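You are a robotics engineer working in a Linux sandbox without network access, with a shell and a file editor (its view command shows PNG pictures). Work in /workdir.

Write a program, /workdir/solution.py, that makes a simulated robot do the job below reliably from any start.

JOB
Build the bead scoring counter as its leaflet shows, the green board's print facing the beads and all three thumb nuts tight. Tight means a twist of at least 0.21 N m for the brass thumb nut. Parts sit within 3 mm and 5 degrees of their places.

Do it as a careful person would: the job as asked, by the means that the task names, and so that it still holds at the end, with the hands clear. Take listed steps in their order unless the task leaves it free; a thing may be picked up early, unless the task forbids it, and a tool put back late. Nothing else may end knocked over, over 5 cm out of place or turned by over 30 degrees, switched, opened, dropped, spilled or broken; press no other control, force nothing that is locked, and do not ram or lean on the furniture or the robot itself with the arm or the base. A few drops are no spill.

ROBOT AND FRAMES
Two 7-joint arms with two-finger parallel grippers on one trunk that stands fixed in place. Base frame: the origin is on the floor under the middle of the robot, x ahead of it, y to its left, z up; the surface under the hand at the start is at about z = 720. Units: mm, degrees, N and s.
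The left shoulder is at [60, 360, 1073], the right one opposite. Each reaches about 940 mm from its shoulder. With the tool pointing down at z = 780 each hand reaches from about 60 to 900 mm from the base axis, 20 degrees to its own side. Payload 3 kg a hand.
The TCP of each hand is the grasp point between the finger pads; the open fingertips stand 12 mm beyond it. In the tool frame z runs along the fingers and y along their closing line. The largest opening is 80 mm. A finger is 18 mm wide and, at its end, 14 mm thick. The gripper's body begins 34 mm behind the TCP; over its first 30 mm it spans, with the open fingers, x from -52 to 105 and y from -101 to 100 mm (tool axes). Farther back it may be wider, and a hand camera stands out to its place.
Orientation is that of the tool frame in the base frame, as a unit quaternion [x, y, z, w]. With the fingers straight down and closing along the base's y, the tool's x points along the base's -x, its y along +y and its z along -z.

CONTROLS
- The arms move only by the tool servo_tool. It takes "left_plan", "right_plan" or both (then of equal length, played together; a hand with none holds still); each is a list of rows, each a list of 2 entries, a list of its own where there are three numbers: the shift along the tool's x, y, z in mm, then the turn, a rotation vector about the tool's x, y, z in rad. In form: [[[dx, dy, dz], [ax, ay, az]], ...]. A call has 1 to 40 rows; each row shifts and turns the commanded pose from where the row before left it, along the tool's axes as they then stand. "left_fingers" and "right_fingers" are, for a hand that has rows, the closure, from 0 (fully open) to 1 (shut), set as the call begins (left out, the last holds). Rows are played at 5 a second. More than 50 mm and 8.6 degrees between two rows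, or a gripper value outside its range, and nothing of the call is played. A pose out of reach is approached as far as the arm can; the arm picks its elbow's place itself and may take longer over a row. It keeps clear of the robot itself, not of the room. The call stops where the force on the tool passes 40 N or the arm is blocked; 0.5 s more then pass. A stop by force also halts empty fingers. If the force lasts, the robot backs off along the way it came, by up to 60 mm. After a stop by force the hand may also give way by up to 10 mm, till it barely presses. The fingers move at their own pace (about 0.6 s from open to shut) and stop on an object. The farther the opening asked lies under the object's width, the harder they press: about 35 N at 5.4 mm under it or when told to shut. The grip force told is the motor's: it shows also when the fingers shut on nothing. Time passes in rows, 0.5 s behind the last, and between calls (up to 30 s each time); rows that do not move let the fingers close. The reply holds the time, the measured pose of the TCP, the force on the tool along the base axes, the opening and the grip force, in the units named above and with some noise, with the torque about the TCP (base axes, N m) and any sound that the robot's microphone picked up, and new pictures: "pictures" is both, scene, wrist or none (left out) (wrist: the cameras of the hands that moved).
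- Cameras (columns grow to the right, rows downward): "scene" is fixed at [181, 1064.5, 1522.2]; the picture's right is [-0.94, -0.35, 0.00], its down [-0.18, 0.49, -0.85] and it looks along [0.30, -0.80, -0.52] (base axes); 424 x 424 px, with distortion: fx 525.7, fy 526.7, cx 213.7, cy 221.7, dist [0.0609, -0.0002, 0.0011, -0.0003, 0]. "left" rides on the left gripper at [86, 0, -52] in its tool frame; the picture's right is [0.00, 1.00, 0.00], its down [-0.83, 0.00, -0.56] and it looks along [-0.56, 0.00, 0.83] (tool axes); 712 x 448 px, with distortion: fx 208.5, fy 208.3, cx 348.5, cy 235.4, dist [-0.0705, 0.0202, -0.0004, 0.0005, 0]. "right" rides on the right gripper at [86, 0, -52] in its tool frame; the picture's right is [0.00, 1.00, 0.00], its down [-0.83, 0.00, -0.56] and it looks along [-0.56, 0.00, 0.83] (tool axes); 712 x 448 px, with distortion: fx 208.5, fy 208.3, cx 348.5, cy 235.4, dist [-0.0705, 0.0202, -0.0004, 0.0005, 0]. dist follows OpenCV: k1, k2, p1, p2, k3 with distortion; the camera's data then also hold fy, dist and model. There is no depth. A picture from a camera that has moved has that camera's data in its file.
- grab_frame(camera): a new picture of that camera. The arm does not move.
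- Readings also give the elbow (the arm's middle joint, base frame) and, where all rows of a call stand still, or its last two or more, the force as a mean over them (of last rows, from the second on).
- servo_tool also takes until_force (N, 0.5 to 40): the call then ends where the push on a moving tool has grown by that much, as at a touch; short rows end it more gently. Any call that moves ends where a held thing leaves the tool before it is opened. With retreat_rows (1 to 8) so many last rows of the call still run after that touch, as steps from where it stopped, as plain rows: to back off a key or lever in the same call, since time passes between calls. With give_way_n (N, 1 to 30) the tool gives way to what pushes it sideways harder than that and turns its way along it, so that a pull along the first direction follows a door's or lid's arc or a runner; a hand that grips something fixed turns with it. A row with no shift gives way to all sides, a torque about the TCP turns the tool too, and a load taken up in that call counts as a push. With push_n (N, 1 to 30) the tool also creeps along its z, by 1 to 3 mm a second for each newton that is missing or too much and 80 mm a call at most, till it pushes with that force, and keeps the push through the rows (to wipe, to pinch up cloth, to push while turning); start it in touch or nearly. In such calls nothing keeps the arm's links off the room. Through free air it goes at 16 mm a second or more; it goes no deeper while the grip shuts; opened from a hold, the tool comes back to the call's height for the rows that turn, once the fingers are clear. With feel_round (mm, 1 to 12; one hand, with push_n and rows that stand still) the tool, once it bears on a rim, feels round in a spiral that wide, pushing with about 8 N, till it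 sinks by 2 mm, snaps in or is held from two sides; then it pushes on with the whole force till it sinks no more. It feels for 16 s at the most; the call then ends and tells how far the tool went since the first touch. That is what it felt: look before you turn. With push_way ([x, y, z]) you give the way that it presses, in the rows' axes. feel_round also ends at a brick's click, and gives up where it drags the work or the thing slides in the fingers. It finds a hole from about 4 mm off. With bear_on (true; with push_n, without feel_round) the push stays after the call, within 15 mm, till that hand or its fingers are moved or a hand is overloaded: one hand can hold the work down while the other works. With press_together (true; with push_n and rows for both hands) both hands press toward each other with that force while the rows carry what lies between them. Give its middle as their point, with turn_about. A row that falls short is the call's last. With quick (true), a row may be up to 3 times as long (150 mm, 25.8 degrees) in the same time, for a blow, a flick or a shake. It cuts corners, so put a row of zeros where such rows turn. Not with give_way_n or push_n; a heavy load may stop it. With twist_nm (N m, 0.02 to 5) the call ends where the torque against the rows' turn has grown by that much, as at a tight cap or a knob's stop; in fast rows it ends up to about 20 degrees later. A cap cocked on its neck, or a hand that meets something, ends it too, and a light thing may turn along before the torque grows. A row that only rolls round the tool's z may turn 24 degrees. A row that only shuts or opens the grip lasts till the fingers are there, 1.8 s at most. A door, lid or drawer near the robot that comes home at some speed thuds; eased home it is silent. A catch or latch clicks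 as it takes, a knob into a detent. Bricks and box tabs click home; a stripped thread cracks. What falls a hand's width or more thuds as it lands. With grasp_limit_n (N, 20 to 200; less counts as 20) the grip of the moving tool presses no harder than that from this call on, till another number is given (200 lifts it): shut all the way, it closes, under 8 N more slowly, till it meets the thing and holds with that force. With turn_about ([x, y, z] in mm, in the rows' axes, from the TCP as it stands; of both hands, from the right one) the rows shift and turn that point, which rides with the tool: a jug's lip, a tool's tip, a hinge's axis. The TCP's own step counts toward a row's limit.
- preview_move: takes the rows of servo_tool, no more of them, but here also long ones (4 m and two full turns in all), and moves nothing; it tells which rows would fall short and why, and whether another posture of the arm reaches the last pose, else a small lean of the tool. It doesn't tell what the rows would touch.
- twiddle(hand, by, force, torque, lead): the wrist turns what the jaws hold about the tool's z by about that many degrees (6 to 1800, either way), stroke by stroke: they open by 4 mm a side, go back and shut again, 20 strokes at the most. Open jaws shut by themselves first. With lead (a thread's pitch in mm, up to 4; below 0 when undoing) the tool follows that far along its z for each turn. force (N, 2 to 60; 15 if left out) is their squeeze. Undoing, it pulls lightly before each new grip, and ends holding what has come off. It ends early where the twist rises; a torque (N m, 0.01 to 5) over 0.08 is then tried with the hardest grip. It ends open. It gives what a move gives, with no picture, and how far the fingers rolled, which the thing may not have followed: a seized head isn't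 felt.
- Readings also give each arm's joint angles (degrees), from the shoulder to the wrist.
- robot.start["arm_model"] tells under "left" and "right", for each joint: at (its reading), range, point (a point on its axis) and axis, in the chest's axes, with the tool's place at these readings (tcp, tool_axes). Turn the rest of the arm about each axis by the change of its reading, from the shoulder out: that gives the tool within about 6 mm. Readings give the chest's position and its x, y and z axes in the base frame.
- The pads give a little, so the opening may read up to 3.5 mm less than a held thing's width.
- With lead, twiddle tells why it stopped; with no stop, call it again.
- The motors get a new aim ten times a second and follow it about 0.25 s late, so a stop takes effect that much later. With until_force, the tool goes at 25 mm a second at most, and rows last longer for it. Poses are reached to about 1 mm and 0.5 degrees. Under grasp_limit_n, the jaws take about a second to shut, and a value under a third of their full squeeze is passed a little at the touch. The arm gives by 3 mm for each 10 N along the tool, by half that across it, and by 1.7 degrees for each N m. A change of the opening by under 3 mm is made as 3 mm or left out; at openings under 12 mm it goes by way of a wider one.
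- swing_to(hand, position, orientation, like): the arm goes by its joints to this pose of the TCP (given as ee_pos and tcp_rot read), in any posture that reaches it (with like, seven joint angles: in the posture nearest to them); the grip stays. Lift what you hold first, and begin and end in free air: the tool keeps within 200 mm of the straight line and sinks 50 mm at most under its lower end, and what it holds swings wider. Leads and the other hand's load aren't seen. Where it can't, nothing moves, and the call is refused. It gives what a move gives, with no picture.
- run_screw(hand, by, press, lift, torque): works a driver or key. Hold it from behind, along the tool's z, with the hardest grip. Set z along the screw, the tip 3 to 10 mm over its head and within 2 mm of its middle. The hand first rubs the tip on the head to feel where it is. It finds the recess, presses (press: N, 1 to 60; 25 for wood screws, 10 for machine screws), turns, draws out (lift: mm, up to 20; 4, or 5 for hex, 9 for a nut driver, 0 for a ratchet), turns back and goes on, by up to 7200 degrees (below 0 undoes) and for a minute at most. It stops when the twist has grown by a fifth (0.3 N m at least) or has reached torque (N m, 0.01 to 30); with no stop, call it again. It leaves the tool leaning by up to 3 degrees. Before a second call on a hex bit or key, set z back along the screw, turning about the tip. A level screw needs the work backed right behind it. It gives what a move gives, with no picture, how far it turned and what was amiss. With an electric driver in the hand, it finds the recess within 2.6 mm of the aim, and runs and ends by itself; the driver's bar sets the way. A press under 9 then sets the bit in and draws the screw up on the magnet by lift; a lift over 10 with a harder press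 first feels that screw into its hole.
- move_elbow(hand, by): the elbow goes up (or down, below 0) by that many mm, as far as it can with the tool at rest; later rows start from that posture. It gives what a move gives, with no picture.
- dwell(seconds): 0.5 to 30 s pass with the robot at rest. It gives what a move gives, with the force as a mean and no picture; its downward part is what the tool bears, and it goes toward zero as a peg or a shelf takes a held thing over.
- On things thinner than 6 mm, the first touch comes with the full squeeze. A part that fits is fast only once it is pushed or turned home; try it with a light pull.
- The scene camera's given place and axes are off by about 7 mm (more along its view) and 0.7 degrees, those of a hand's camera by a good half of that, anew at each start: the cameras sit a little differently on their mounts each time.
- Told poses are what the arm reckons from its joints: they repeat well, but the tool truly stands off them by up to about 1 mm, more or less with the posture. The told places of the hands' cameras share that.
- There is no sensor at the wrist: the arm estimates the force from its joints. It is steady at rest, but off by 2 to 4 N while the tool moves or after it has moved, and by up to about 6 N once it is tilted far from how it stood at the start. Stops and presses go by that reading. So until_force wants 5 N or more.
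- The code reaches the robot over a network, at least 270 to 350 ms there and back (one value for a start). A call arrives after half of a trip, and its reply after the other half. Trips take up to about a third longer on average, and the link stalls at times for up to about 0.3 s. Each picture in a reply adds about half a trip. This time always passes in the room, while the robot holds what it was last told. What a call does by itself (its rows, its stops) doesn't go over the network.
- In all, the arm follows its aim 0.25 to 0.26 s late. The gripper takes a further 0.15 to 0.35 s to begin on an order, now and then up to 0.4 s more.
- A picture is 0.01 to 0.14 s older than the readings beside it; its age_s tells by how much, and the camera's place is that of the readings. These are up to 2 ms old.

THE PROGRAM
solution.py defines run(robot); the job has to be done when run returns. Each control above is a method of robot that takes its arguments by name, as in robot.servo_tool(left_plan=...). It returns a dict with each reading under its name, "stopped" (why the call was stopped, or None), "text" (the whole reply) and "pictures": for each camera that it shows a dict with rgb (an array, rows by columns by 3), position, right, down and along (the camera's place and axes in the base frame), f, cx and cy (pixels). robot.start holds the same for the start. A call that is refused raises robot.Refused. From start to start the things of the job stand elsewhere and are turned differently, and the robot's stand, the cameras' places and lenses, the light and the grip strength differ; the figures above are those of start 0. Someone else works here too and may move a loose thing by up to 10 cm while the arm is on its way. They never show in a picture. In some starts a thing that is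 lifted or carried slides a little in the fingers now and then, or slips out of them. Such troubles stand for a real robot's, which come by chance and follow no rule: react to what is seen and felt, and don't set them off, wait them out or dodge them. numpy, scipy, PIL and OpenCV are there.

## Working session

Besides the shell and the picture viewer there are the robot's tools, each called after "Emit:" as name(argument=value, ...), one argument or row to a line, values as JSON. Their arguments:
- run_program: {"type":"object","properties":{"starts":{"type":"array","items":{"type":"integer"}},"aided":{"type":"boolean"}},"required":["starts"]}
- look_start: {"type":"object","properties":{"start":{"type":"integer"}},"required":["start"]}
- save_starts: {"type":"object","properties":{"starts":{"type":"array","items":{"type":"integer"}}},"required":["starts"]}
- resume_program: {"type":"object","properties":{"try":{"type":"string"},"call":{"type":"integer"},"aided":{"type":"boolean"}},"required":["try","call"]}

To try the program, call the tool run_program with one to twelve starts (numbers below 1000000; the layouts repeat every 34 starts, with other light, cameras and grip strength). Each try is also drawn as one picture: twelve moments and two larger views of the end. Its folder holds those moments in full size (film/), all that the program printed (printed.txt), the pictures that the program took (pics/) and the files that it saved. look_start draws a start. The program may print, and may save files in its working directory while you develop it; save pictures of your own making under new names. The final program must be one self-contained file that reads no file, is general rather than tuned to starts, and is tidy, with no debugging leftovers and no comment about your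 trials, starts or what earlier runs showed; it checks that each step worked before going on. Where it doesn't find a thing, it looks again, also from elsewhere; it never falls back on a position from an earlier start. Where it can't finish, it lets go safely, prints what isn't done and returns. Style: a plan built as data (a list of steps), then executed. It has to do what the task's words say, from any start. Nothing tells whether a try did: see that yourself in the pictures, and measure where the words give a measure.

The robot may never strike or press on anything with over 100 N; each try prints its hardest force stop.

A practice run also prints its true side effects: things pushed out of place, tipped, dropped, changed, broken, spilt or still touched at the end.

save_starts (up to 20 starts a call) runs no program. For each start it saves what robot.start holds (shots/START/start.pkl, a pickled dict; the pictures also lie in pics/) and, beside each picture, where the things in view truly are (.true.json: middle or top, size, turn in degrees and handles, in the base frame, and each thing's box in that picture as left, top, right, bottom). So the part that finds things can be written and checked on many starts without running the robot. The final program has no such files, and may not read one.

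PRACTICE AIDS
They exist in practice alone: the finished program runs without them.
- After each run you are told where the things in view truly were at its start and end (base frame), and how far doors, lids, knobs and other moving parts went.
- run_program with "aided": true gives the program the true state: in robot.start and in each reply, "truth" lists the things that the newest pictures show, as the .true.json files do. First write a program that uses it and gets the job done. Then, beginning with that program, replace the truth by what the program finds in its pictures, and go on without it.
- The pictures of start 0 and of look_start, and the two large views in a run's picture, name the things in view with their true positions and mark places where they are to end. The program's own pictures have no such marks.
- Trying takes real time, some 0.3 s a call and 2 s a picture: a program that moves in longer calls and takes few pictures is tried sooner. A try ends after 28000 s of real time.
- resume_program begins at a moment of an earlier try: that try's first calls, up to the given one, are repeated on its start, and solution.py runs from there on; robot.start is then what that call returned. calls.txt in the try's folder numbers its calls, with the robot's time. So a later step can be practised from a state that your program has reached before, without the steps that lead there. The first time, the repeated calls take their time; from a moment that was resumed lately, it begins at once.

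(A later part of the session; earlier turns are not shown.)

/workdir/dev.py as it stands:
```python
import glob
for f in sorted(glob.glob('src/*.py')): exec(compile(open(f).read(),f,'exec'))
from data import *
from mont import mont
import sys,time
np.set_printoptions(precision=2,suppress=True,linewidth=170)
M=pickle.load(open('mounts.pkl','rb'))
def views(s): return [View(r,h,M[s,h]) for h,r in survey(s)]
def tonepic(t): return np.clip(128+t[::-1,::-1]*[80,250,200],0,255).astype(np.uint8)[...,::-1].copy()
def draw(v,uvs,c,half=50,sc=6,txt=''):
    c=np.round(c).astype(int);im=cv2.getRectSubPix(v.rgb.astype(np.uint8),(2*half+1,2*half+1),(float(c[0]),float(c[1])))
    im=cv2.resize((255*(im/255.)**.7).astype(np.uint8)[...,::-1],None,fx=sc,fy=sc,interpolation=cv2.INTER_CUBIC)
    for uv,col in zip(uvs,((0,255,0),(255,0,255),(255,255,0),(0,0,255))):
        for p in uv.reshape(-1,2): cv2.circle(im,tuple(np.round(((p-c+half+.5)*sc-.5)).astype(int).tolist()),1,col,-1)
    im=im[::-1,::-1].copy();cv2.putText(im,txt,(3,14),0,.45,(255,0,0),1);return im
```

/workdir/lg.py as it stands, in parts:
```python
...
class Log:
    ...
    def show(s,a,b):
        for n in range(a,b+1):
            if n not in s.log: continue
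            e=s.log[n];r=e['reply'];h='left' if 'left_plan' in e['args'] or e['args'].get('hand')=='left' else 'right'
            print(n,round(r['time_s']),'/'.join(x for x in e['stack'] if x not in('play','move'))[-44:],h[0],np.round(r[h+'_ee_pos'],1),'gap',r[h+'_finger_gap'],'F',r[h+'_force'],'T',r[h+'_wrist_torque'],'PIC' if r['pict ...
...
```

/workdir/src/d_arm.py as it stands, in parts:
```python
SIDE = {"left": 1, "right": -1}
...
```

Emit:
run_program(
  starts=[0,1,2,3,4,5],
)

```text
start 0: the program ran to its end; ended at 885 s after 306 calls; force stops 0; side effects: none; picture: runs/018_start0/film.png
truly, at the start (base frame, mm): white score bead middle [602.0, 223.0, 730.0], turned 18.0 degrees; white score bead middle [438.0, 64.0, 730.0], turned -150.0 degrees; white score bead middle [780.0, 88.0, 730.0], turned -118.0 degrees; white score bead middle [750.0, 1.0, 730.0], turned -81.0 degrees; black score bead middle [548.0, 147.0, 730.0], turned -44.0 degrees; yellow score bead middle [571.0, -113.0, 730.0], turned 28.0 degrees; yellow score bead middle [722.0, -75.0, 730.0], turned -163.0 degrees; yellow score bead middle [485.0, 161.0, 730.0], turned -172.0 degrees; yellow score bead middle [668.0, 239.0, 730.0], turned 15.0 degrees; black score bead middle [539.0, -8.0, 730.0], turned 22.0 degrees; red score bead middle [858.0, 298.0, 730.0], turned -164.0 degrees; red score bead middle [777.0, 193.0, 730.0], turned -141.0 degrees; red score bead middle [448.0, -163.0, 730.0], turned -84.0 degrees; red score bead middle [668.0, 162.0, 730.0], turned 43.0 degrees; black score bead middle [785.0, 317.0, 730.0], turned 65.0 degrees; green back board middle [773.0, -231.0, 803.0], turned -89.0 degrees
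truly, at the end (base frame, mm): white score bead middle [650.0, 74.0, 750.0], turned 28.0 degrees; white score bead middle [650.0, 74.0, 770.0], turned -155.0 degrees; white score bead middle [650.0, 75.0, 810.0], turned -142.0 degrees; white score bead middle [650.0, 74.0, 790.0], turned 108.0 degrees; black score bead middle [650.0, 75.0, 830.0], turned -14.0 degrees; yellow score bead middle [650.0, 12.0, 790.0], turned 24.0 degrees; yellow score bead middle [651.0, 13.0, 810.0], turned -153.0 degrees; yellow score bead middle [650.0, 13.0, 770.0], turned -173.0 degrees; yellow score bead middle [650.0, 12.0, 750.0], turned 15.0 degrees; black score bead middle [651.0, -49.0, 830.0], turned 7.0 degrees; red score bead middle [651.0, -49.0, 770.0], turned -24.0 degrees; red score bead middle [651.0, -50.0, 790.0], turned -179.0 degrees; red score bead middle [650.0, -50.0, 750.0], turned -83.0 degrees; red score bead middle [651.0, -49.0, 810.0], turned -177.0 degrees; black score bead middle [650.0, 12.0, 830.0], turned 65.0 degrees; green back board middle [671.0, 13.0, 804.0], turned -90.0 degrees
bar on the rods: the arm fell short
bar on the rods: the arm fell short
bar on the rods: the arm fell short
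bar on the rods: the arm fell short
bar on the rods: the arm fell short
bar on the rods: the arm fell short
Not done: bar on the rods; nut on the left rod; nut on the left rod tight; nut on the middle rod; nut on the middle rod tight; nut on the right rod; nut on the right rod tight; check the counter
calls 306 t 885.0 heard []

start 1: the program ran to its end; ended at 1538 s after 715 calls; force stops 0; side effects: none; picture: runs/018_start1/film.png
truly, at the start (base frame, mm): white score bead middle [764.0, -166.0, 730.0], turned -102.0 degrees; white score bead middle [592.0, 54.0, 730.0], turned -70.0 degrees; white score bead middle [656.0, 124.0, 730.0], turned 88.0 degrees; white score bead middle [796.0, 160.0, 730.0], turned 40.0 degrees; black score bead middle [516.0, -139.0, 730.0], turned -153.0 degrees; yellow score bead middle [701.0, -163.0, 730.0], turned 48.0 degrees; yellow score bead middle [462.0, -383.0, 730.0], turned -43.0 degrees; yellow score bead middle [527.0, 29.0, 730.0], turned 168.0 degrees; yellow score bead middle [687.0, -67.0, 730.0], turned -34.0 degrees; black score bead middle [457.0, -21.0, 730.0], turned -35.0 degrees; red score bead middle [684.0, 1.0, 730.0], turned 82.0 degrees; red score bead middle [380.0, 161.0, 730.0], turned -76.0 degrees; red score bead middle [539.0, -356.0, 730.0], turned 3.0 degrees; red score bead middle [338.0, -15.0, 730.0], turned 88.0 degrees; black score bead middle [764.0, -34.0, 730.0], turned -148.0 degrees; green back board middle [769.0, -367.0, 803.0], turned -79.0 degrees
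truly, at the end (base frame, mm): white score bead middle [600.0, -75.0, 750.0], turned -82.0 degrees; white score bead middle [600.0, -76.0, 790.0], turned -71.0 degrees; white score bead middle [600.0, -76.0, 770.0], turned 87.0 degrees; white score bead middle [601.0, -76.0, 810.0], turned 5.0 degrees; black score bead middle [600.0, -199.0, 830.0], turned -110.0 degrees; yellow score bead middle [599.0, -138.0, 790.0], turned 87.0 degrees; yellow score bead middle [599.0, -137.0, 770.0], turned -44.0 degrees; yellow score bead middle [599.0, -137.0, 750.0], turned -153.0 degrees; yellow score bead middle [599.0, -138.0, 810.0], turned -5.0 degrees; black score bead middle [601.0, -76.0, 830.0], turned -34.0 degrees; red score bead middle [600.0, -199.0, 790.0], turned -67.0 degrees; red score bead middle [600.0, -199.0, 810.0], turned -77.0 degrees; red score bead middle [599.0, -199.0, 750.0], turned -7.0 degrees; red score bead middle [600.0, -199.0, 770.0], turned 88.0 degrees; black score bead middle [600.0, -138.0, 830.0], turned -130.0 degrees; green back board middle [627.0, -137.0, 804.0], turned -90.0 degrees
red bead 2 on the right rod: it is not there
check the counter: the arm fell short
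check the counter: the arm fell short
Not done: check the counter
calls 715 t 1537.4 heard []

start 2: the program ran to its end; ended at 1256 s after 512 calls; force stops 0; side effects: none; picture: runs/018_start2/film.png
truly, at the start (base frame, mm): white score bead middle [631.0, 133.0, 730.0], turned -102.0 degrees; white score bead middle [522.0, 158.0, 730.0], turned 115.0 degrees; white score bead middle [745.0, -106.0, 730.0], turned 150.0 degrees; white score bead middle [773.0, 85.0, 730.0], turned -83.0 degrees; black score bead middle [419.0, 19.0, 730.0], turned -61.0 degrees; yellow score bead middle [681.0, -82.0, 730.0], turned -157.0 degrees; yellow score bead middle [358.0, -237.0, 730.0], turned 126.0 degrees; yellow score bead middle [365.0, 211.0, 730.0], turned 85.0 degrees; yellow score bead middle [674.0, 70.0, 730.0], turned 2.0 degrees; black score bead middle [461.0, -160.0, 730.0], turned -124.0 degrees; red score bead middle [512.0, 17.0, 730.0], turned 160.0 degrees; red score bead middle [752.0, 182.0, 730.0], turned -133.0 degrees; red score bead middle [483.0, -224.0, 730.0], turned 141.0 degrees; red score bead middle [745.0, 24.0, 730.0], turned 21.0 degrees; black score bead middle [377.0, 94.0, 730.0], turned -129.0 degrees; green back board middle [759.0, -280.0, 803.0], turned -94.0 degrees
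truly, at the end (base frame, mm): white score bead middle [599.0, 24.0, 750.0], turned -163.0 degrees; white score bead middle [599.0, 24.0, 770.0], turned 114.0 degrees; white score bead middle [599.0, 24.0, 790.0], turned -117.0 degrees; white score bead middle [600.0, 24.0, 810.0], turned -53.0 degrees; black score bead middle [599.0, -38.0, 830.0], turned -61.0 degrees; yellow score bead middle [600.0, -38.0, 810.0], turned 163.0 degrees; yellow score bead middle [599.0, -38.0, 770.0], turned 136.0 degrees; yellow score bead middle [599.0, -38.0, 750.0], turned 84.0 degrees; yellow score bead middle [600.0, -37.0, 790.0], turned 45.0 degrees; black score bead middle [599.0, 25.0, 830.0], turned -124.0 degrees; red score bead middle [600.0, -100.0, 790.0], turned -178.0 degrees; red score bead middle [600.0, -100.0, 770.0], turned -137.0 degrees; red score bead middle [599.0, -99.0, 750.0], turned 140.0 degrees; red score bead middle [600.0, -99.0, 810.0], turned -28.0 degrees; black score bead middle [600.0, -100.0, 830.0], turned -130.0 degrees; green back board middle [620.0, -38.0, 804.0], turned -90.0 degrees
board in the groove: the board does not go into the groove
board in the groove: the board does not go into the groove
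bar on the rods: the arm fell short
bar on the rods: the arm fell short
bar on the rods: the arm fell short
bar on the rods: the arm fell short
bar on the rods: the arm fell short
bar on the rods: the arm fell short
Not done: bar on the rods; nut on the left rod; nut on the left rod tight; nut on the middle rod; nut on the middle rod tight; nut on the right rod; nut on the right rod tight; check the counter
calls 511 t 1255.7 heard []

start 3: the program ran to its end; ended at 747 s after 272 calls; force stops 0; side effects: none; picture: runs/018_start3/film.png
truly, at the start (base frame, mm): white score bead middle [617.0, 92.0, 730.0], turned 2.0 degrees; white score bead middle [465.0, -179.0, 730.0], turned 6.0 degrees; white score bead middle [683.0, -117.0, 730.0], turned 36.0 degrees; white score bead middle [358.0, -100.0, 730.0], turned -118.0 degrees; black score bead middle [700.0, -37.0, 730.0], turned -128.0 degrees; yellow score bead middle [766.0, -89.0, 730.0], turned -173.0 degrees; yellow score bead middle [333.0, -194.0, 730.0], turned 92.0 degrees; yellow score bead middle [337.0, 135.0, 730.0], turned -126.0 degrees; yellow score bead middle [689.0, 224.0, 730.0], turned 85.0 degrees; black score bead middle [616.0, 160.0, 730.0], turned 178.0 degrees; red score bead middle [799.0, 145.0, 730.0], turned -98.0 degrees; red score bead middle [359.0, 56.0, 730.0], turned -65.0 degrees; red score bead middle [415.0, -289.0, 730.0], turned 175.0 degrees; red score bead middle [703.0, 55.0, 730.0], turned -104.0 degrees; black score bead middle [427.0, 6.0, 730.0], turned -48.0 degrees; green back board middle [772.0, -312.0, 803.0], turned -80.0 degrees
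truly, at the end (base frame, mm): white score bead middle [600.0, -26.0, 770.0], turned 9.0 degrees; white score bead middle [600.0, -26.0, 790.0], turned 6.0 degrees; white score bead middle [600.0, -26.0, 810.0], turned -152.0 degrees; white score bead middle [600.0, -26.0, 750.0], turned -135.0 degrees; black score bead middle [600.0, -149.0, 830.0], turned 39.0 degrees; yellow score bead middle [599.0, -87.0, 810.0], turned -164.0 degrees; yellow score bead middle [599.0, -87.0, 750.0], turned 92.0 degrees; yellow score bead middle [599.0, -87.0, 770.0], turned -145.0 degrees; yellow score bead middle [599.0, -87.0, 790.0], turned 84.0 degrees; black score bead middle [600.0, -25.0, 830.0], turned 179.0 degrees; red score bead middle [599.0, -149.0, 810.0], turned -68.0 degrees; red score bead middle [600.0, -150.0, 750.0], turned -65.0 degrees; red score bead middle [600.0, -149.0, 790.0], turned 175.0 degrees; red score bead middle [600.0, -150.0, 770.0], turned -145.0 degrees; black score bead middle [600.0, -88.0, 830.0], turned -51.0 degrees; green back board middle [748.0, -318.0, 742.0], turned -83.0 degrees
board in the groove: the arm fell short
board in the groove: the arm fell short
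board in the groove: the arm fell short
board in the groove: the arm fell short
board in the groove: the arm fell short
board in the groove: the arm fell short
Not done: board in the groove; bar on the rods; nut on the left rod; nut on the left rod tight; nut on the middle rod; nut on the middle rod tight; nut on the right rod; nut on the right rod tight; check the counter
calls 272 t 746.4 heard []

start 4: the program ran to its end; ended at 1852 s after 978 calls; force stops 0; side effects: none; picture: runs/018_start4/film.png
truly, at the start (base frame, mm): white score bead middle [703.0, 82.0, 730.0], turned -15.0 degrees; white score bead middle [524.0, 82.0, 730.0], turned 118.0 degrees; white score bead middle [324.0, 181.0, 730.0], turned 80.0 degrees; white score bead middle [626.0, 203.0, 730.0], turned -51.0 degrees; black score bead middle [411.0, 290.0, 730.0], turned -135.0 degrees; yellow score bead middle [408.0, -46.0, 730.0], turned -129.0 degrees; yellow score bead middle [415.0, -135.0, 730.0], turned -124.0 degrees; yellow score bead middle [669.0, 289.0, 730.0], turned 89.0 degrees; yellow score bead middle [706.0, 212.0, 730.0], turned -46.0 degrees; black score bead middle [464.0, 189.0, 730.0], turned 67.0 degrees; red score bead middle [741.0, 290.0, 730.0], turned -80.0 degrees; red score bead middle [449.0, 108.0, 730.0], turned 63.0 degrees; red score bead middle [409.0, 45.0, 730.0], turned -102.0 degrees; red score bead middle [531.0, 171.0, 730.0], turned -155.0 degrees; black score bead middle [771.0, 58.0, 730.0], turned -111.0 degrees; green back board middle [725.0, -216.0, 803.0], turned -83.0 degrees
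truly, at the end (base frame, mm): white score bead middle [600.0, 74.0, 790.0], turned 103.0 degrees; white score bead middle [600.0, 74.0, 810.0], turned 88.0 degrees; white score bead middle [600.0, 74.0, 770.0], turned 90.0 degrees; white score bead middle [600.0, 73.0, 750.0], turned -173.0 degrees; black score bead middle [599.0, 12.0, 830.0], turned -136.0 degrees; yellow score bead middle [600.0, 12.0, 770.0], turned -117.0 degrees; yellow score bead middle [599.0, 12.0, 810.0], turned -138.0 degrees; yellow score bead middle [601.0, 12.0, 750.0], turned 98.0 degrees; yellow score bead middle [600.0, 11.0, 790.0], turned -45.0 degrees; black score bead middle [600.0, 74.0, 830.0], turned 66.0 degrees; red score bead middle [600.0, -50.0, 770.0], turned -80.0 degrees; red score bead middle [599.0, -51.0, 750.0], turned 83.0 degrees; red score bead middle [600.0, -51.0, 790.0], turned -104.0 degrees; red score bead middle [600.0, -51.0, 810.0], turned -155.0 degrees; black score bead middle [600.0, -51.0, 830.0], turned -131.0 degrees; green back board middle [627.0, 12.0, 804.0], turned -90.0 degrees
check the counter: the arm fell short
check the counter: the arm fell short
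Not done: check the counter
calls 978 t 1852.1 heard []

start 5: the program ran to its end; ended at 1253 s after 477 calls; force stops 0; side effects: none; picture: runs/018_start5/film.png
truly, at the start (base frame, mm): white score bead middle [743.0, -80.0, 730.0], turned 146.0 degrees; white score bead middle [455.0, 233.0, 730.0], turned 174.0 degrees; white score bead middle [776.0, 131.0, 730.0], turned 19.0 degrees; white score bead middle [679.0, 72.0, 730.0], turned 96.0 degrees; black score bead middle [471.0, 29.0, 730.0], turned -114.0 degrees; yellow score bead middle [506.0, -155.0, 730.0], turned 1.0 degrees; yellow score bead middle [459.0, -233.0, 730.0], turned 45.0 degrees; yellow score bead middle [680.0, 156.0, 730.0], turned 15.0 degrees; yellow score bead middle [679.0, 9.0, 730.0], turned 52.0 degrees; black score bead middle [406.0, -21.0, 730.0], turned 37.0 degrees; red score bead middle [796.0, 226.0, 730.0], turned 14.0 degrees; red score bead middle [590.0, 97.0, 730.0], turned -50.0 degrees; red score bead middle [421.0, -336.0, 730.0], turned 70.0 degrees; red score bead middle [785.0, -215.0, 730.0], turned 125.0 degrees; black score bead middle [572.0, 228.0, 730.0], turned 119.0 degrees; green back board middle [707.0, -327.0, 803.0], turned -91.0 degrees
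truly, at the end (base frame, mm): white score bead middle [600.0, -26.0, 770.0], turned 166.0 degrees; white score bead middle [601.0, -26.0, 750.0], turned 174.0 degrees; white score bead middle [601.0, -26.0, 790.0], turned 118.0 degrees; white score bead middle [601.0, -26.0, 810.0], turned 56.0 degrees; black score bead middle [600.0, -150.0, 830.0], turned -114.0 degrees; yellow score bead middle [600.0, -88.0, 750.0], turned 1.0 degrees; yellow score bead middle [601.0, -88.0, 790.0], turned 43.0 degrees; yellow score bead middle [600.0, -87.0, 770.0], turned 15.0 degrees; yellow score bead middle [601.0, -88.0, 810.0], turned 81.0 degrees; black score bead middle [600.0, -26.0, 830.0], turned 35.0 degrees; red score bead middle [600.0, -149.0, 790.0], turned 13.0 degrees; red score bead middle [600.0, -150.0, 770.0], turned -34.0 degrees; red score bead middle [600.0, -149.0, 750.0], turned 70.0 degrees; red score bead middle [600.0, -149.0, 810.0], turned 162.0 degrees; black score bead middle [601.0, -87.0, 830.0], turned 118.0 degrees; green back board middle [627.0, -87.0, 804.0], turned -90.0 degrees
check the counter: the arm fell short
check the counter: the arm fell short
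Not done: check the counter
calls 477 t 1252.2 heard []
```

View /workdir/runs/018_start5/film.png

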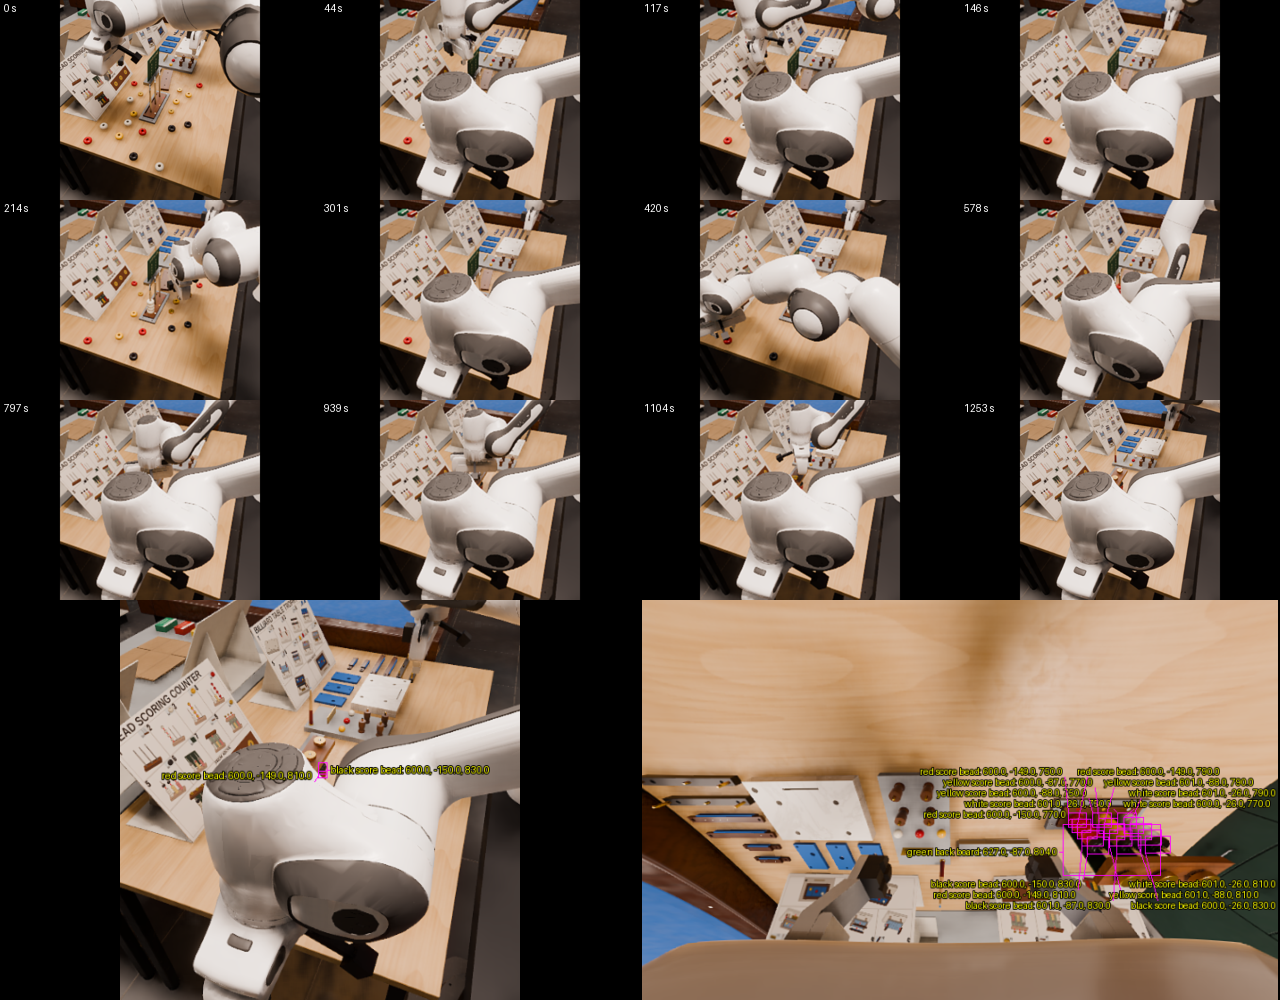

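```bash
cd /workdir && cat > t20.py <<'EOF'
from lg import *
for s,k in ((0,19),(2,19),(3,18),(1,26),(5,26)):
    L=Log(f'018_start{s}');n=L.states[k][0];print('--',s);L.show(n+1,n+(7 if k!=18 else 13) if k<26 else n+2)
    for m in range(n+1,n+14):
        if m in L.log and 'withdraw' in L.log[m]['stack']:
            r=L.log[m-1]['reply'];print(m-1,r['left_joint angles'],r['right_joint angles'],[l for l in r['text'].split('\n') if not l.startswith(('left_','right_','chest','time'))]);break
EOF
python t20.py | cut -c1-420
```

```text
-- 0
252 820 fit_bar/take_bar/use/park l [ 461.   109.5 1018.2] gap 79.8 F [-1.6, -0.8, 0.2] T [0.37, -0.24, -0.07]  
253 822 recover/withdraw r [ 428.5 -428.5 1019.4] gap 19.6 F [-1.2, -0.8, -0.4] T [0.08, -0.06, 0.01]  
254 823 recover/withdraw r [ 428.5 -428.5 1019.4] gap 25.6 F [-1.2, -0.7, -0.4] T [0.07, -0.07, 0.02]  
255 824 recover/withdraw r [ 428.5 -428.5 1019.4] gap 25.6 F [-1.1, -0.7, -0.4] T [0.06, -0.05, 0.01]  
256 825 recover/withdraw r [ 428.5 -428.5 1019.4] gap 25.6 F [-1.2, -0.8, -0.4] T [0.06, -0.05, 0.02]  
257 826 recover/withdraw l [ 461.   109.7 1018.1] gap 79.8 F [-1.6, -0.8, 0.2] T [0.37, -0.24, -0.07]  
258 828 recover/withdraw l [ 461.   109.7 1018.1] gap 79.8 F [-1.7, -0.7, 0.2] T [0.36, -0.25, -0.07]  
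252 [-1.8, 4.0, 40.1, 120.8, 163.2, -32.7, -150.7] [-25.6, -27.8, 15.1, 153.8, 8.6, 53.5, -17.1] ['left hand out of reach, approached as far as the arm can: row 4 (row 4: joint 5, 6 at its end (1 is at the shoulder); short by 21.0 mm and 3.0 degrees)', "left joints allow a turn about the tool's z of: [60.0, -270.0]"]
-- 2
457 1190 fit_bar/take_bar/use/park l [ 413.6   36.9 1002.4] gap 80.1 F [1.5, 0.3, 2.4] T [-0.07, 0.3, -0.06]  
458 1193 recover/withdraw r [ 429.7 -429.6 1019.6] gap 19.6 F [-0.4, 0.8, -0.6] T [-0.09, -0.01, -0.19]  
459 1194 recover/withdraw r [ 429.2 -429.5 1019.4] gap 25.5 F [-0.1, 0.5, -0.4] T [0.03, 0.1, -0.14]  
460 1195 recover/withdraw r [ 429.2 -429.5 1019.5] gap 25.5 F [-0.1, 0.6, -0.5] T [0.02, 0.09, -0.14]  
461 1196 recover/withdraw r [ 429.2 -429.5 1019.5] gap 25.5 F [0.0, 0.5, -0.4] T [0.03, 0.1, -0.14]  
462 1198 recover/withdraw l [ 413.7   37.1 1002.3] gap 80.1 F [1.5, 0.1, 2.5] T [-0.06, 0.31, -0.04]  
463 1199 recover/withdraw l [ 413.7   37.1 1002.3] gap 80.1 F [1.4, 0.2, 2.4] T [-0.06, 0.3, -0.03]  
457 [45.7, 6.2, 6.2, 120.7, 155.0, -32.8, -131.8] [-10.7, -26.7, 0.2, 153.8, 0.2, 52.8, -10.7] ['left hand out of reach, approached as far as the arm can: row 3 (row 3: joint 6 at its end (1 is at the shoulder); short by 18.0 mm and 0.0 degrees)', "left joints allow a turn about the tool's z of: [80.0, -250.0]"]
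-- 3
212 652 fit_board/take_board/use/park l [ 429.4  429.7 1020.1] gap 43.9 F [-0.4, -0.2, 0.9] T [-0.15, -0.41, -0.06]  
213 656 fit_board/take_board/view r [ 623.1 -343.3  985.2] gap 79.8 F [1.0, 0.7, 1.1] T [-0.17, 0.09, -0.04] PIC 
214 661 fit_board/take_board/view r [ 766.5 -281.5  932.3] gap 26.5 F [0.0, 0.9, 1.1] T [-0.09, -0.14, 0.02] PIC 
215 664 fit_board/take_board/descend r [ 764.7 -282.2  883.3] gap 26.5 F [0.1, 0.4, 2.1] T [-0.05, -0.02, 0.22]  
216 666 fit_board/take_board/grip r [ 765.2 -282.4  883.4] gap 3.9 F [2.4, 1.3, 1.9] T [-0.08, -0.21, 0.15]  
217 669 fit_board/take_board r [ 765.6 -282.3  907.3] gap 3.4 F [0.9, -0.7, 0.0] T [-0.02, -0.07, -0.02]  
218 672 fit_board/take_board r [ 704.7 -283.3 1088.5] gap 3.4 F [1.4, 0.5, -0.9] T [-0.06, 0.1, 0.11]  
219 675 fit_board r [ 648.1 -116.5 1089.6] gap 3.4 F [1.1, -0.3, -0.3] T [0.1, -0.01, 0.07]  
220 676 recover/withdraw r [ 648.2 -116.5 1089.4] gap 3.4 F [1.2, -0.4, -0.2] T [0.09, 0.0, 0.06]  
221 678 recover/withdraw r [ 648.2 -116.5 1089.4] gap 3.4 F [1.1, -0.2, -0.3] T [0.08, -0.01, 0.08]  
222 679 recover/withdraw r [ 648.2 -116.5 1089.4] gap 3.4 F [1.1, -0.3, -0.3] T [0.07, -0.02, 0.08]  
223 680 recover/withdraw l [ 430.1  430.  1020.6] gap 43.9 F [-1.1, -1.6, -0.8] T [0.04, -0.25, -0.09]  
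224 681 recover/withdraw l [ 430.1  430.  1020.6] gap 43.9 F [-1.1, -1.5, -0.7] T [0.03, -0.24, -0.09]  
219 [41.9, -41.3, -50.9, 151.5, -35.2, 62.5, 17.2] [163.5, -19.9, -135.1, 95.9, -14.3, 70.3, 118.6] ['right hand out of reach, approached as far as the arm can: row 11 (row 11: joint 1, 7 at its end (1 is at the shoulder); short by 22.0 mm and 1.0 degrees)', "right joints allow a turn about the tool's z of: [0.0, -350.0]"]
-- 1
697 1516 finish/front_view/view r [ 382.9 -318.   985.6] gap 80.0 F [0.7, -3.3, 0.1] T [0.24, -0.08, 0.31] PIC 
698 1518 recover/withdraw r [ 382.9 -317.9  985.8] gap 80.0 F [0.6, -2.8, 0.2] T [0.19, -0.07, 0.29]  
697 [-11.6, -26.7, 0.9, 153.7, 0.4, 53.1, -11.1] [-40.7, -70.6, 57.7, 173.8, 79.4, 61.7, -71.1] ['right hand out of reach, approached as far as the arm can: row 19 (row 19: joint 4 at its end (1 is at the shoulder); short by 10.0 mm and 5.0 degrees)', "right joints allow a turn about the tool's z of: [190.0, -130.0]"]
-- 5
459 1230 finish/front_view/view r [ 377.6 -270.3  984.6] gap 79.6 F [0.9, 0.8, 1.9] T [-0.22, 0.11, -0.12] PIC 
460 1232 recover/withdraw r [ 377.4 -270.2  984.7] gap 79.6 F [1.0, 0.2, 1.9] T [-0.17, 0.09, -0.1]  
459 [2.6, -27.2, -13.2, 153.6, -7.6, 53.1, -4.9] [-33.5, -75.3, 62.6, 173.8, 83.1, 62.7, -58.9] ['right hand out of reach, approached as far as the arm can: row 17 (row 17: joint 4 at its end (1 is at the shoulder); short by 4.0 mm and 2.0 degrees)', "right joints allow a turn about the tool's z of: [170.0, -150.0]"]
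```

```bash
cd /workdir && for d in runs/01[3-8]*; do echo $d $(stat -c %y $d/solution.py 2>/dev/null| cut -c12-19) $(stat -c %y $d/log.pkl 2>/dev/null | cut -c12-19) $(stat -c %y $d/film.png | cut -c12-19) calls $(wc -l < $d/calls.txt) pics $(ls $d/pics/*.png | wc -l) $(tail -1 $d/calls.txt); done; ls -l --time-style=full-iso runs/018_start4/pics/*.png | awk '{print substr($7,1,8),$9}' | awk 'NR%12==1'; nproc; uptime
```

```text
runs/013_start0 03:39:37 03:40:39 00:00:00 calls 17 pics 17 17 52.0 s servo_tool
runs/013_start1 03:39:12 03:40:17 00:00:00 calls 17 pics 17 17 52.5 s servo_tool
runs/013_start12 03:38:52 03:39:49 00:00:00 calls 17 pics 17 17 53.4 s servo_tool
runs/013_start13 03:39:34 03:40:33 00:00:00 calls 17 pics 17 17 54.1 s servo_tool
runs/013_start16 03:39:34 03:40:39 00:00:00 calls 17 pics 17 17 53.1 s servo_tool
runs/013_start19 03:39:13 03:40:18 00:00:00 calls 17 pics 17 17 51.7 s servo_tool
runs/013_start2 03:38:51 03:39:52 00:00:00 calls 17 pics 17 17 52.0 s servo_tool
runs/013_start24 03:39:30 03:40:35 00:00:00 calls 17 pics 17 17 52.0 s servo_tool
runs/013_start3 03:38:52 03:39:52 00:00:00 calls 17 pics 17 17 52.6 s servo_tool
runs/013_start5 03:38:51 03:39:53 00:00:00 calls 17 pics 17 17 53.2 s servo_tool
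runs/013_start7 03:39:12 03:40:11 00:00:00 calls 17 pics 17 17 52.7 s servo_tool
runs/013_start8 03:39:09 03:40:11 00:00:00 calls 17 pics 17 17 51.4 s servo_tool
runs/014_start8 04:16:42 04:17:17 00:00:00 calls 15 pics 9 15 38.2 s servo_tool
runs/015_start8 04:21:24 04:29:48 00:00:00 calls 183 pics 3 183 493.9 s servo_tool
runs/016_start16 04:36:38 00:00:00 calls 37 pics 15 37 77.8 s grab_frame
runs/017_start0 04:53:36 05:18:30 00:00:00 calls 387 pics 200 387 1191.5 s servo_tool
runs/017_start3 04:53:37 04:54:36 00:00:00 calls 16 pics 17 16 54.9 s servo_tool
runs/018_start0 05:30:45 05:57:20 00:00:00 calls 306 pics 104 306 885.0 s servo_tool
runs/018_start1 05:31:10 07:14:41 00:00:00 calls 715 pics 135 715 1537.4 s servo_tool
runs/018_start2 05:30:45 06:20:16 00:00:00 calls 511 pics 131 511 1255.7 s servo_tool
runs/018_start3 05:31:11 05:54:31 00:00:00 calls 272 pics 90 272 746.4 s servo_tool
runs/018_start4 05:30:45 08:13:01 00:00:00 calls 978 pics 113 978 1852.1 s servo_tool
runs/018_start5 05:30:45 06:31:57 00:00:00 calls 477 pics 113 477 1252.2 s servo_tool
00:00:00 runs/018_start4/pics/000_left.png
00:00:00 runs/018_start4/pics/017_right.png
00:00:00 runs/018_start4/pics/051_right.png
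00:00:00 runs/018_start4/pics/093_left.png
00:00:00 runs/018_start4/pics/122_left.png
00:00:00 runs/018_start4/pics/158_left.png
00:00:00 runs/018_start4/pics/191_left.png
00:00:00 runs/018_start4/pics/227_left.png
00:00:00 runs/018_start4/pics/278_right.png
00:00:00 runs/018_start4/pics/773_right.png
2
 09:01:30 up  6:24,  0 users,  load average: 0.00, 0.00, 0.00
```

```bash
cd /workdir && cat > t20.py <<'EOF'
from lg import *
for s in range(6):
    L=Log(f'018_start{s}');last=L.states[18][0]
    J={h:np.array([L.log[n]['reply'][h+'_joint angles'] for n in range(1,last)]) for h in SIDE}
    print(s,[(h,np.abs(J[h][:,2]).max(),np.abs(np.diff(J[h][:,2])).max().round(),J[h][:,5].min()) for h in SIDE],'swings',sum(e['name']!='servo_tool' for e in L.log.values()),[(k,v[0],round(L.log[v[0]]['reply']['time_s'])) for k,v in L.states.items() if k in (1,2,17,18,19,20,21,22,23,24,25,26)])
L=Log('018_start3')
for n in range(212,220): print(n,L.log[n]['reply']['right_joint angles'])
L=Log('018_start2');n=L.states[18][0];L.show(n+1,n+32)
EOF
python t20.py | cut -c1-330
```

```text
0 [('left', np.float64(24.6), np.float64(22.0), np.float64(10.3)), ('right', np.float64(27.3), np.float64(27.0), np.float64(5.8))] swings 4 [(1, 25, 106), (2, 69, 290), (17, 229, 747), (18, 229, 747), (19, 251, 817)]
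1 [('left', np.float64(27.3), np.float64(30.0), np.float64(0.4)), ('right', np.float64(36.7), np.float64(26.0), np.float64(0.9))] swings 7 [(1, 16, 53), (2, 16, 53), (17, 250, 708), (18, 250, 708), (19, 282, 791), (20, 294, 829), (21, 308, 860), (22, 370, 993), (23, 381, 1021), (24, 547, 1267), (25, 558, 1291), (26, 696, 1511)]
2 [('left', np.float64(25.6), np.float64(22.0), np.float64(-4.5)), ('right', np.float64(28.3), np.float64(27.0), np.float64(28.0))] swings 5 [(1, 16, 54), (2, 16, 54), (17, 216, 625), (18, 216, 625), (19, 456, 1188)]
3 [('left', np.float64(40.2), np.float64(44.0), np.float64(15.2)), ('right', np.float64(54.5), np.float64(36.0), np.float64(-7.4))] swings 2 [(1, 16, 56), (2, 16, 56), (17, 211, 645), (18, 211, 645)]
4 [('left', np.float64(28.6), np.float64(27.0), np.float64(-3.0)), ('right', np.float64(46.4), np.float64(24.0), np.float64(27.7))] swings 8 [(1, 16, 55), (2, 16, 55), (17, 180, 554), (18, 180, 554), (19, 213, 645), (20, 225, 684), (21, 235, 709), (22, 381, 947), (23, 401, 999), (24, 707, 1418), (25, 727, 1476), (26, 957, 1811)]
5 [('left', np.float64(39.8), np.float64(28.0), np.float64(27.5)), ('right', np.float64(27.6), np.float64(26.0), np.float64(5.9))] swings 7 [(1, 16, 55), (2, 16, 55), (17, 198, 595), (18, 198, 595), (19, 219, 658), (20, 231, 695), (21, 245, 729), (22, 307, 870), (23, 318, 898), (24, 372, 1025), (25, 392, 1081), (26, 458, 1225)]
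212 [44.0, -42.8, -52.6, 151.2, -36.9, 63.5, 18.6]
213 [105.6, -20.2, -102.9, 128.2, -28.4, 40.0, 10.1]
214 [153.5, -47.9, -134.5, 81.7, -35.0, 67.2, 104.2]
215 [152.7, -52.4, -134.2, 83.2, -39.5, 63.5, 106.4]
216 [152.5, -52.2, -134.2, 83.5, -39.7, 63.0, 106.6]
217 [152.1, -50.8, -132.8, 82.6, -38.6, 65.8, 105.9]
218 [139.7, -30.9, -120.0, 89.4, -26.8, 77.7, 102.8]
219 [163.5, -19.9, -135.1, 95.9, -14.3, 70.3, 118.6]
217 629 fit_board/take_board/use/park l [ 429.1  429.8 1020.5] gap 44.1 F [1.9, -0.9, 0.6] T [-0.13, 0.12, 0.14]  
218 632 fit_board/take_board/view r [ 606.5 -274.8  983.6] gap 79.8 F [0.6, -0.3, -0.5] T [0.05, -0.01, -0.16] PIC 
219 637 fit_board/take_board/view r [ 758.9 -249.6  930.5] gap 26.6 F [-0.8, -0.5, 0.9] T [-0.1, -0.06, -0.04] PIC 
220 640 fit_board/take_board/descend r [ 757.3 -249.4  880.3] gap 26.6 F [0.1, -0.2, 0.2] T [0.07, -0.13, 0.14]  
221 642 fit_board/take_board/grip r [ 757.9 -249.6  880.9] gap 3.8 F [2.5, -0.1, -0.2] T [0.01, -0.42, -0.03]  
222 645 fit_board/take_board r [ 758.7 -250.   906.5] gap 3.5 F [-0.1, 0.2, -0.2] T [0.0, 0.01, -0.12]  
223 648 fit_board/take_board r [ 697.3 -249.1 1087.5] gap 3.5 F [1.2, 0.1, -0.8] T [0.02, 0.13, -0.09]  
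224 654 fit_board r [630.8  -7.2 907.3] gap 3.5 F [-0.3, -1.2, -0.5] T [0.16, -0.05, 0.13]  
225 660 fit_board/front_view/view l [413.8  35.8 889.9] gap 80.1 F [1.6, 2.5, 0.6] T [-0.22, 0.26, -0.24] PIC 
226 663 fit_board/ease_in r [635.7  -7.  914.8] gap 3.5 F [-0.1, 0.5, -2.0] T [-0.08, -0.05, -0.13]  
227 665 fit_board/ease_in r [632.5  -7.1 912.3] gap 3.5 F [-0.2, 0.9, -1.1] T [-0.03, -0.13, -0.08]  
228 667 fit_board/ease_in r [633.2  -8.1 906.1] gap 3.5 F [-0.2, 0.2, -0.8] T [-0.08, -0.1, 0.13]  
229 669 fit_board/ease_in r [638.1  -8.  906.5] gap 3.5 F [-0.2, 0.5, -0.5] T [-0.29, -0.07, -0.13]  
230 672 fit_board/ease_in r [624.2  -8.  905.2] gap 3.5 F [1.0, -0.4, -0.8] T [0.21, 0.11, -0.14]  
231 674 fit_board/ease_in r [624.1   2.1 906. ] gap 3.5 F [0.9, 0.1, 0.3] T [0.08, -0.07, 0.04]  
232 677 fit_board/ease_in r [624.   -7.6 903.8] gap 3.5 F [1.8, 0.8, -0.9] T [-0.09, 0.17, 0.03]  
233 680 fit_board/ease_in r [624.5  -7.7 896.9] gap 3.5 F [0.9, 0.5, -0.6] T [0.0, -0.03, -0.13]  stopped in row 12 (right hand): the force on the t
234 682 fit_board/view l [413.7  36.  889.9] gap 80.1 F [1.8, 1.7, 0.4] T [0.04, 0.3, 0.03] PIC 
235 684 fit_board r [624.  -8. 916.] gap 3.5 F [0.2, -0.1, -1.0] T [-0.05, -0.03, -0.25]  
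236 685 fit_board/view l [413.7  36.  889.9] gap 80.1 F [1.7, 1.7, 0.4] T [0.05, 0.29, 0.03] PIC 
237 688 fit_board/ease_in r [635.   -7.7 915.5] gap 3.5 F [-1.0, 0.7, -1.1] T [-0.33, -0.19, -0.06]  
238 690 fit_board/ease_in r [631.6  -7.8 913.2] gap 3.5 F [0.4, 0.5, -1.9] T [-0.09, 0.0, 0.1]  
239 692 fit_board/ease_in r [632.   -7.7 906.8] gap 3.5 F [-0.1, 0.9, -1.4] T [-0.03, -0.19, 0.12]  
240 694 fit_board/ease_in r [636.6  -7.7 906.5] gap 3.5 F [0.2, 0.9, -0.3] T [-0.17, -0.06, 0.02]  
241 697 fit_board/ease_in r [623.5  -7.8 906.2] gap 3.5 F [-0.1, -0.4, -1.6] T [-0.03, -0.07, 0.05]  
242 700 fit_board/ease_in r [622.4   2.4 906.6] gap 3.5 F [0.5, -0.4, -1.0] T [0.01, -0.2, -0.17]  
243 702 fit_board/ease_in r [623.   -7.1 904.1] gap 3.5 F [-0.9, 0.3, -1.0] T [-0.11, 0.13, -0.04]  
244 705 fit_board/ease_in r [623.3  -7.9 896.2] gap 3.5 F [-0.4, -0.2, 0.1] T [0.1, -0.05, -0.01]  stopped in row 12 (right hand): the force on the t
245 707 fit_board/view l [413.7  35.9 889.9] gap 80.1 F [2.9, 1.9, 0.6] T [-0.19, 0.2, 0.0] PIC 
246 709 fit_board r [623.1  -7.6 918. ] gap 3.5 F [-0.1, 0.2, -0.8] T [0.0, -0.06, -0.18]  
247 710 fit_board/view l [413.7  36.  889.9] gap 80.1 F [3.0, 1.8, 0.6] T [-0.18, 0.21, 0.0] PIC 
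248 713 fit_board/ease_in r [636.2  -7.2 916.9] gap 3.5 F [0.0, 1.1, -0.3] T [-0.28, -0.02, 0.02]  
```

```bash
cd /workdir && cat > t22.py <<'EOF'
from lg import *
for s in map(int,sys.argv[1:]):
    L=Log(f'018_start{s}')
    for k in range(20,26):
        out=[];prev=None
        for n,e in L.log.items():
            if e['step']!=k: continue
            r=e['reply'];h='left' if 'left_plan' in e['args'] else 'right';st=e['stack'];j=r[h+'_joint angles'][6];T=r[h+'_wrist_torque'][2];g=r[h+'_finger_gap']
            if 'draw_tight' in st:
                if 'roll' not in st: buf.append(T)
                if len(buf)==3: out.append(f'{np.mean(buf):.2f}'[1:] if np.mean(buf)>=0 else 'n');sd.append(np.std(buf));buf=[];out[-1]+=f'/{g-28:.1f}' if g!=gl else '';gl=g
            elif 'roll' in st and 'twist_nm' in e['args']: out.append(f"\n  {h[0]} {abs(j-prev):.0f}deg {'STOP' if r['stopped'] else ''} T{T} g{g} z{r[h+'_ee_pos'][2]} F{r[h+'_force'][2]}:");buf=[];sd=[];gl=g
            prev=j
        print(s,k,' '.join(out))
print({e['reply']['stopped'][30:] for e in L.log.values() if e['reply']['stopped']},sd)
EOF
python t22.py 5 4 | cut -c1-200
```

```text
5 20 
  r 67deg  T-0.06 g28.1 z918.7 F3.9:
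5 21 
  r 267deg  T-0.02 g29.4 z917.0 F0.5: 
  r 265deg  T-0.14 g29.1 z917.2 F-1.8: 
  r 265deg  T-0.01 g28.1 z917.1 F0.5: 
  r 265deg  T-0.02 g28.1 z916.9 F0.4: 
  r 264deg  T-0.1 g28.5 z916.9 F1.3: 
  r 265deg  T-0.01 g28.9 z917.0 F0.1: 
  r 264deg  T-0.14 g29.1 z917.0 F-1.2: 
  r 85deg STOP T0.07 g28.5 z917.8 F0.4: .02/0.3 n .01 n .09/0.5 .15/0.7 .10/0.9
5 22 
  r 76deg  T-0.06 g29.1 z918.7 F4.6:
5 23 
  r 276deg  T-0.23 g29.3 z917.0 F0.6: 
  r 274deg  T-0.11 g28.9 z916.8 F0.5: 
  r 272deg  T-0.12 g28.9 z916.5 F-0.8: 
  r 272deg  T-0.12 g28.9 z916.7 F0.6: 
  r 272deg  T-0.13 g28.9 z916.2 F-1.7: 
  r 273deg  T-0.09 g28.7 z916.4 F-1.7: 
  r 273deg  T-0.09 g28.1 z916.3 F1.1: 
  r 57deg STOP T-0.16 g28.1 z917.3 F1.0: n .11 .15 .12/0.5 .05/0.7
5 24 
  r 87deg  T0.01 g29.1 z918.5 F1.3:
5 25 
  r 283deg  T-0.23 g29.1 z916.7 F1.0: 
  r 278deg  T-0.06 g28.1 z917.1 F1.1: 
  r 278deg  T-0.17 g28.1 z917.4 F0.8: 
  r 279deg  T-0.25 g28.1 z917.1 F1.2: 
  r 279deg  T-0.09 g28.1 z916.6 F-0.3: 
  r 277deg  T-0.11 g28.1 z917.3 F0.3: 
  r 279deg  T-0.12 g28.1 z916.9 F0.6: 
  r 41deg STOP T-0.1 g28.1 z917.1 F0.1: n .09 .10 .15 .00 .01 .15 .12/0.7
4 20 
  r 63deg  T-0.17 g29.2 z918.6 F0.8:
4 21 
  r 266deg  T-0.17 g28.2 z917.6 F0.5: 
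  r 263deg  T-0.16 g28.0 z917.6 F0.0: 
  r 263deg  T-0.11 g28.4 z917.5 F-1.9: 
  r 264deg  T-0.15 g28.8 z917.6 F0.0: 
  r 196deg STOP T-0.09 g29.0 z917.9 F0.7: n n n n n n n n n n n n .00 .02 n n n n n n 
  r 264deg  T-0.22 g28.0 z917.3 F-0.4: 
  r 264deg  T-0.1 g28.0 z917.0 F-2.2: 
  r 112deg STOP T-0.14 g28.0 z918.0 F-0.3: n .22 .27 .24 .23 .18/0.2 .17/0.4 .16/0.6
4 22 
  r 63deg  T-0.07 g29.2 z918.7 F-0.1:
4 23 
  r 265deg  T-0.1 g29.0 z917.7 F-0.4: 
  r 262deg  T-0.09 g29.2 z917.7 F-0.5: 
  r 52deg STOP T-0.03 g29.2 z918.6 F0.9: n n n n n n n n n n n n n n n n n n n n 
  r 44deg STOP T0.0 g28.0 z917.8 F0.2: .00 n n n n n n n n n n n n n n n n n n n 
  r 274deg  T-0.25 g28.0 z917.1 F-0.2: 
  r 262deg  T-0.11 g28.0 z917.0 F-0.3: 
  r 262deg  T-0.18 g28.4 z917.3 F-1.0: 
  r 262deg  T-0.03 g28.8 z917.5 F-0.4: 
  r 68deg STOP T0.09 g29.2 z918.0 F0.1: .08 .09 n .05 n n n n n n n n n n n n n n .00 n 
  r 53deg STOP T-0.48 g28.0 z918.0 F0.6: n .13 .14 .17/0.2 .11/0.4 .08/0.8
4 24 
  r 79deg  T0.05 g29.2 z918.6 F4.8:
4 25 
  r 275deg  T-0.04 g28.0 z917.8 F-0.6: 
  r 269deg  T-0.03 g28.0 z917.4 F-3.9: 
  r 141deg STOP T0.01 g28.0 z917.9 F-0.9: .01 .03 n .03 n n n n n n n n n n n n n n n n 
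  r 276deg  T-0.07 g28.0 z916.9 F-3.3: 
  r 49deg STOP T0.0 g28.0 z918.1 F0.6: n .01 n n n n .03 n n n n n n n n n n n n n 
  r 279deg  T-0.18 g29.0 z917.0 F-1.8: 
  r 271deg  T-0.25 g28.8 z917.6 F-2.3: 
  r 272deg  T-0.08 g28.8 z917.9 F0.6: 
  r 29deg STOP T-0.21 g28.0 z917.9 F0.0: n .09 .18 .13 .19 .28 .29/0.4 .21/0.6
{" the force on the tool changed by as much as was asked; the commanded pose now lies on the row's line, as far along as the tool got", ': the torque grew by the amount asked; the commanded pose is no
```

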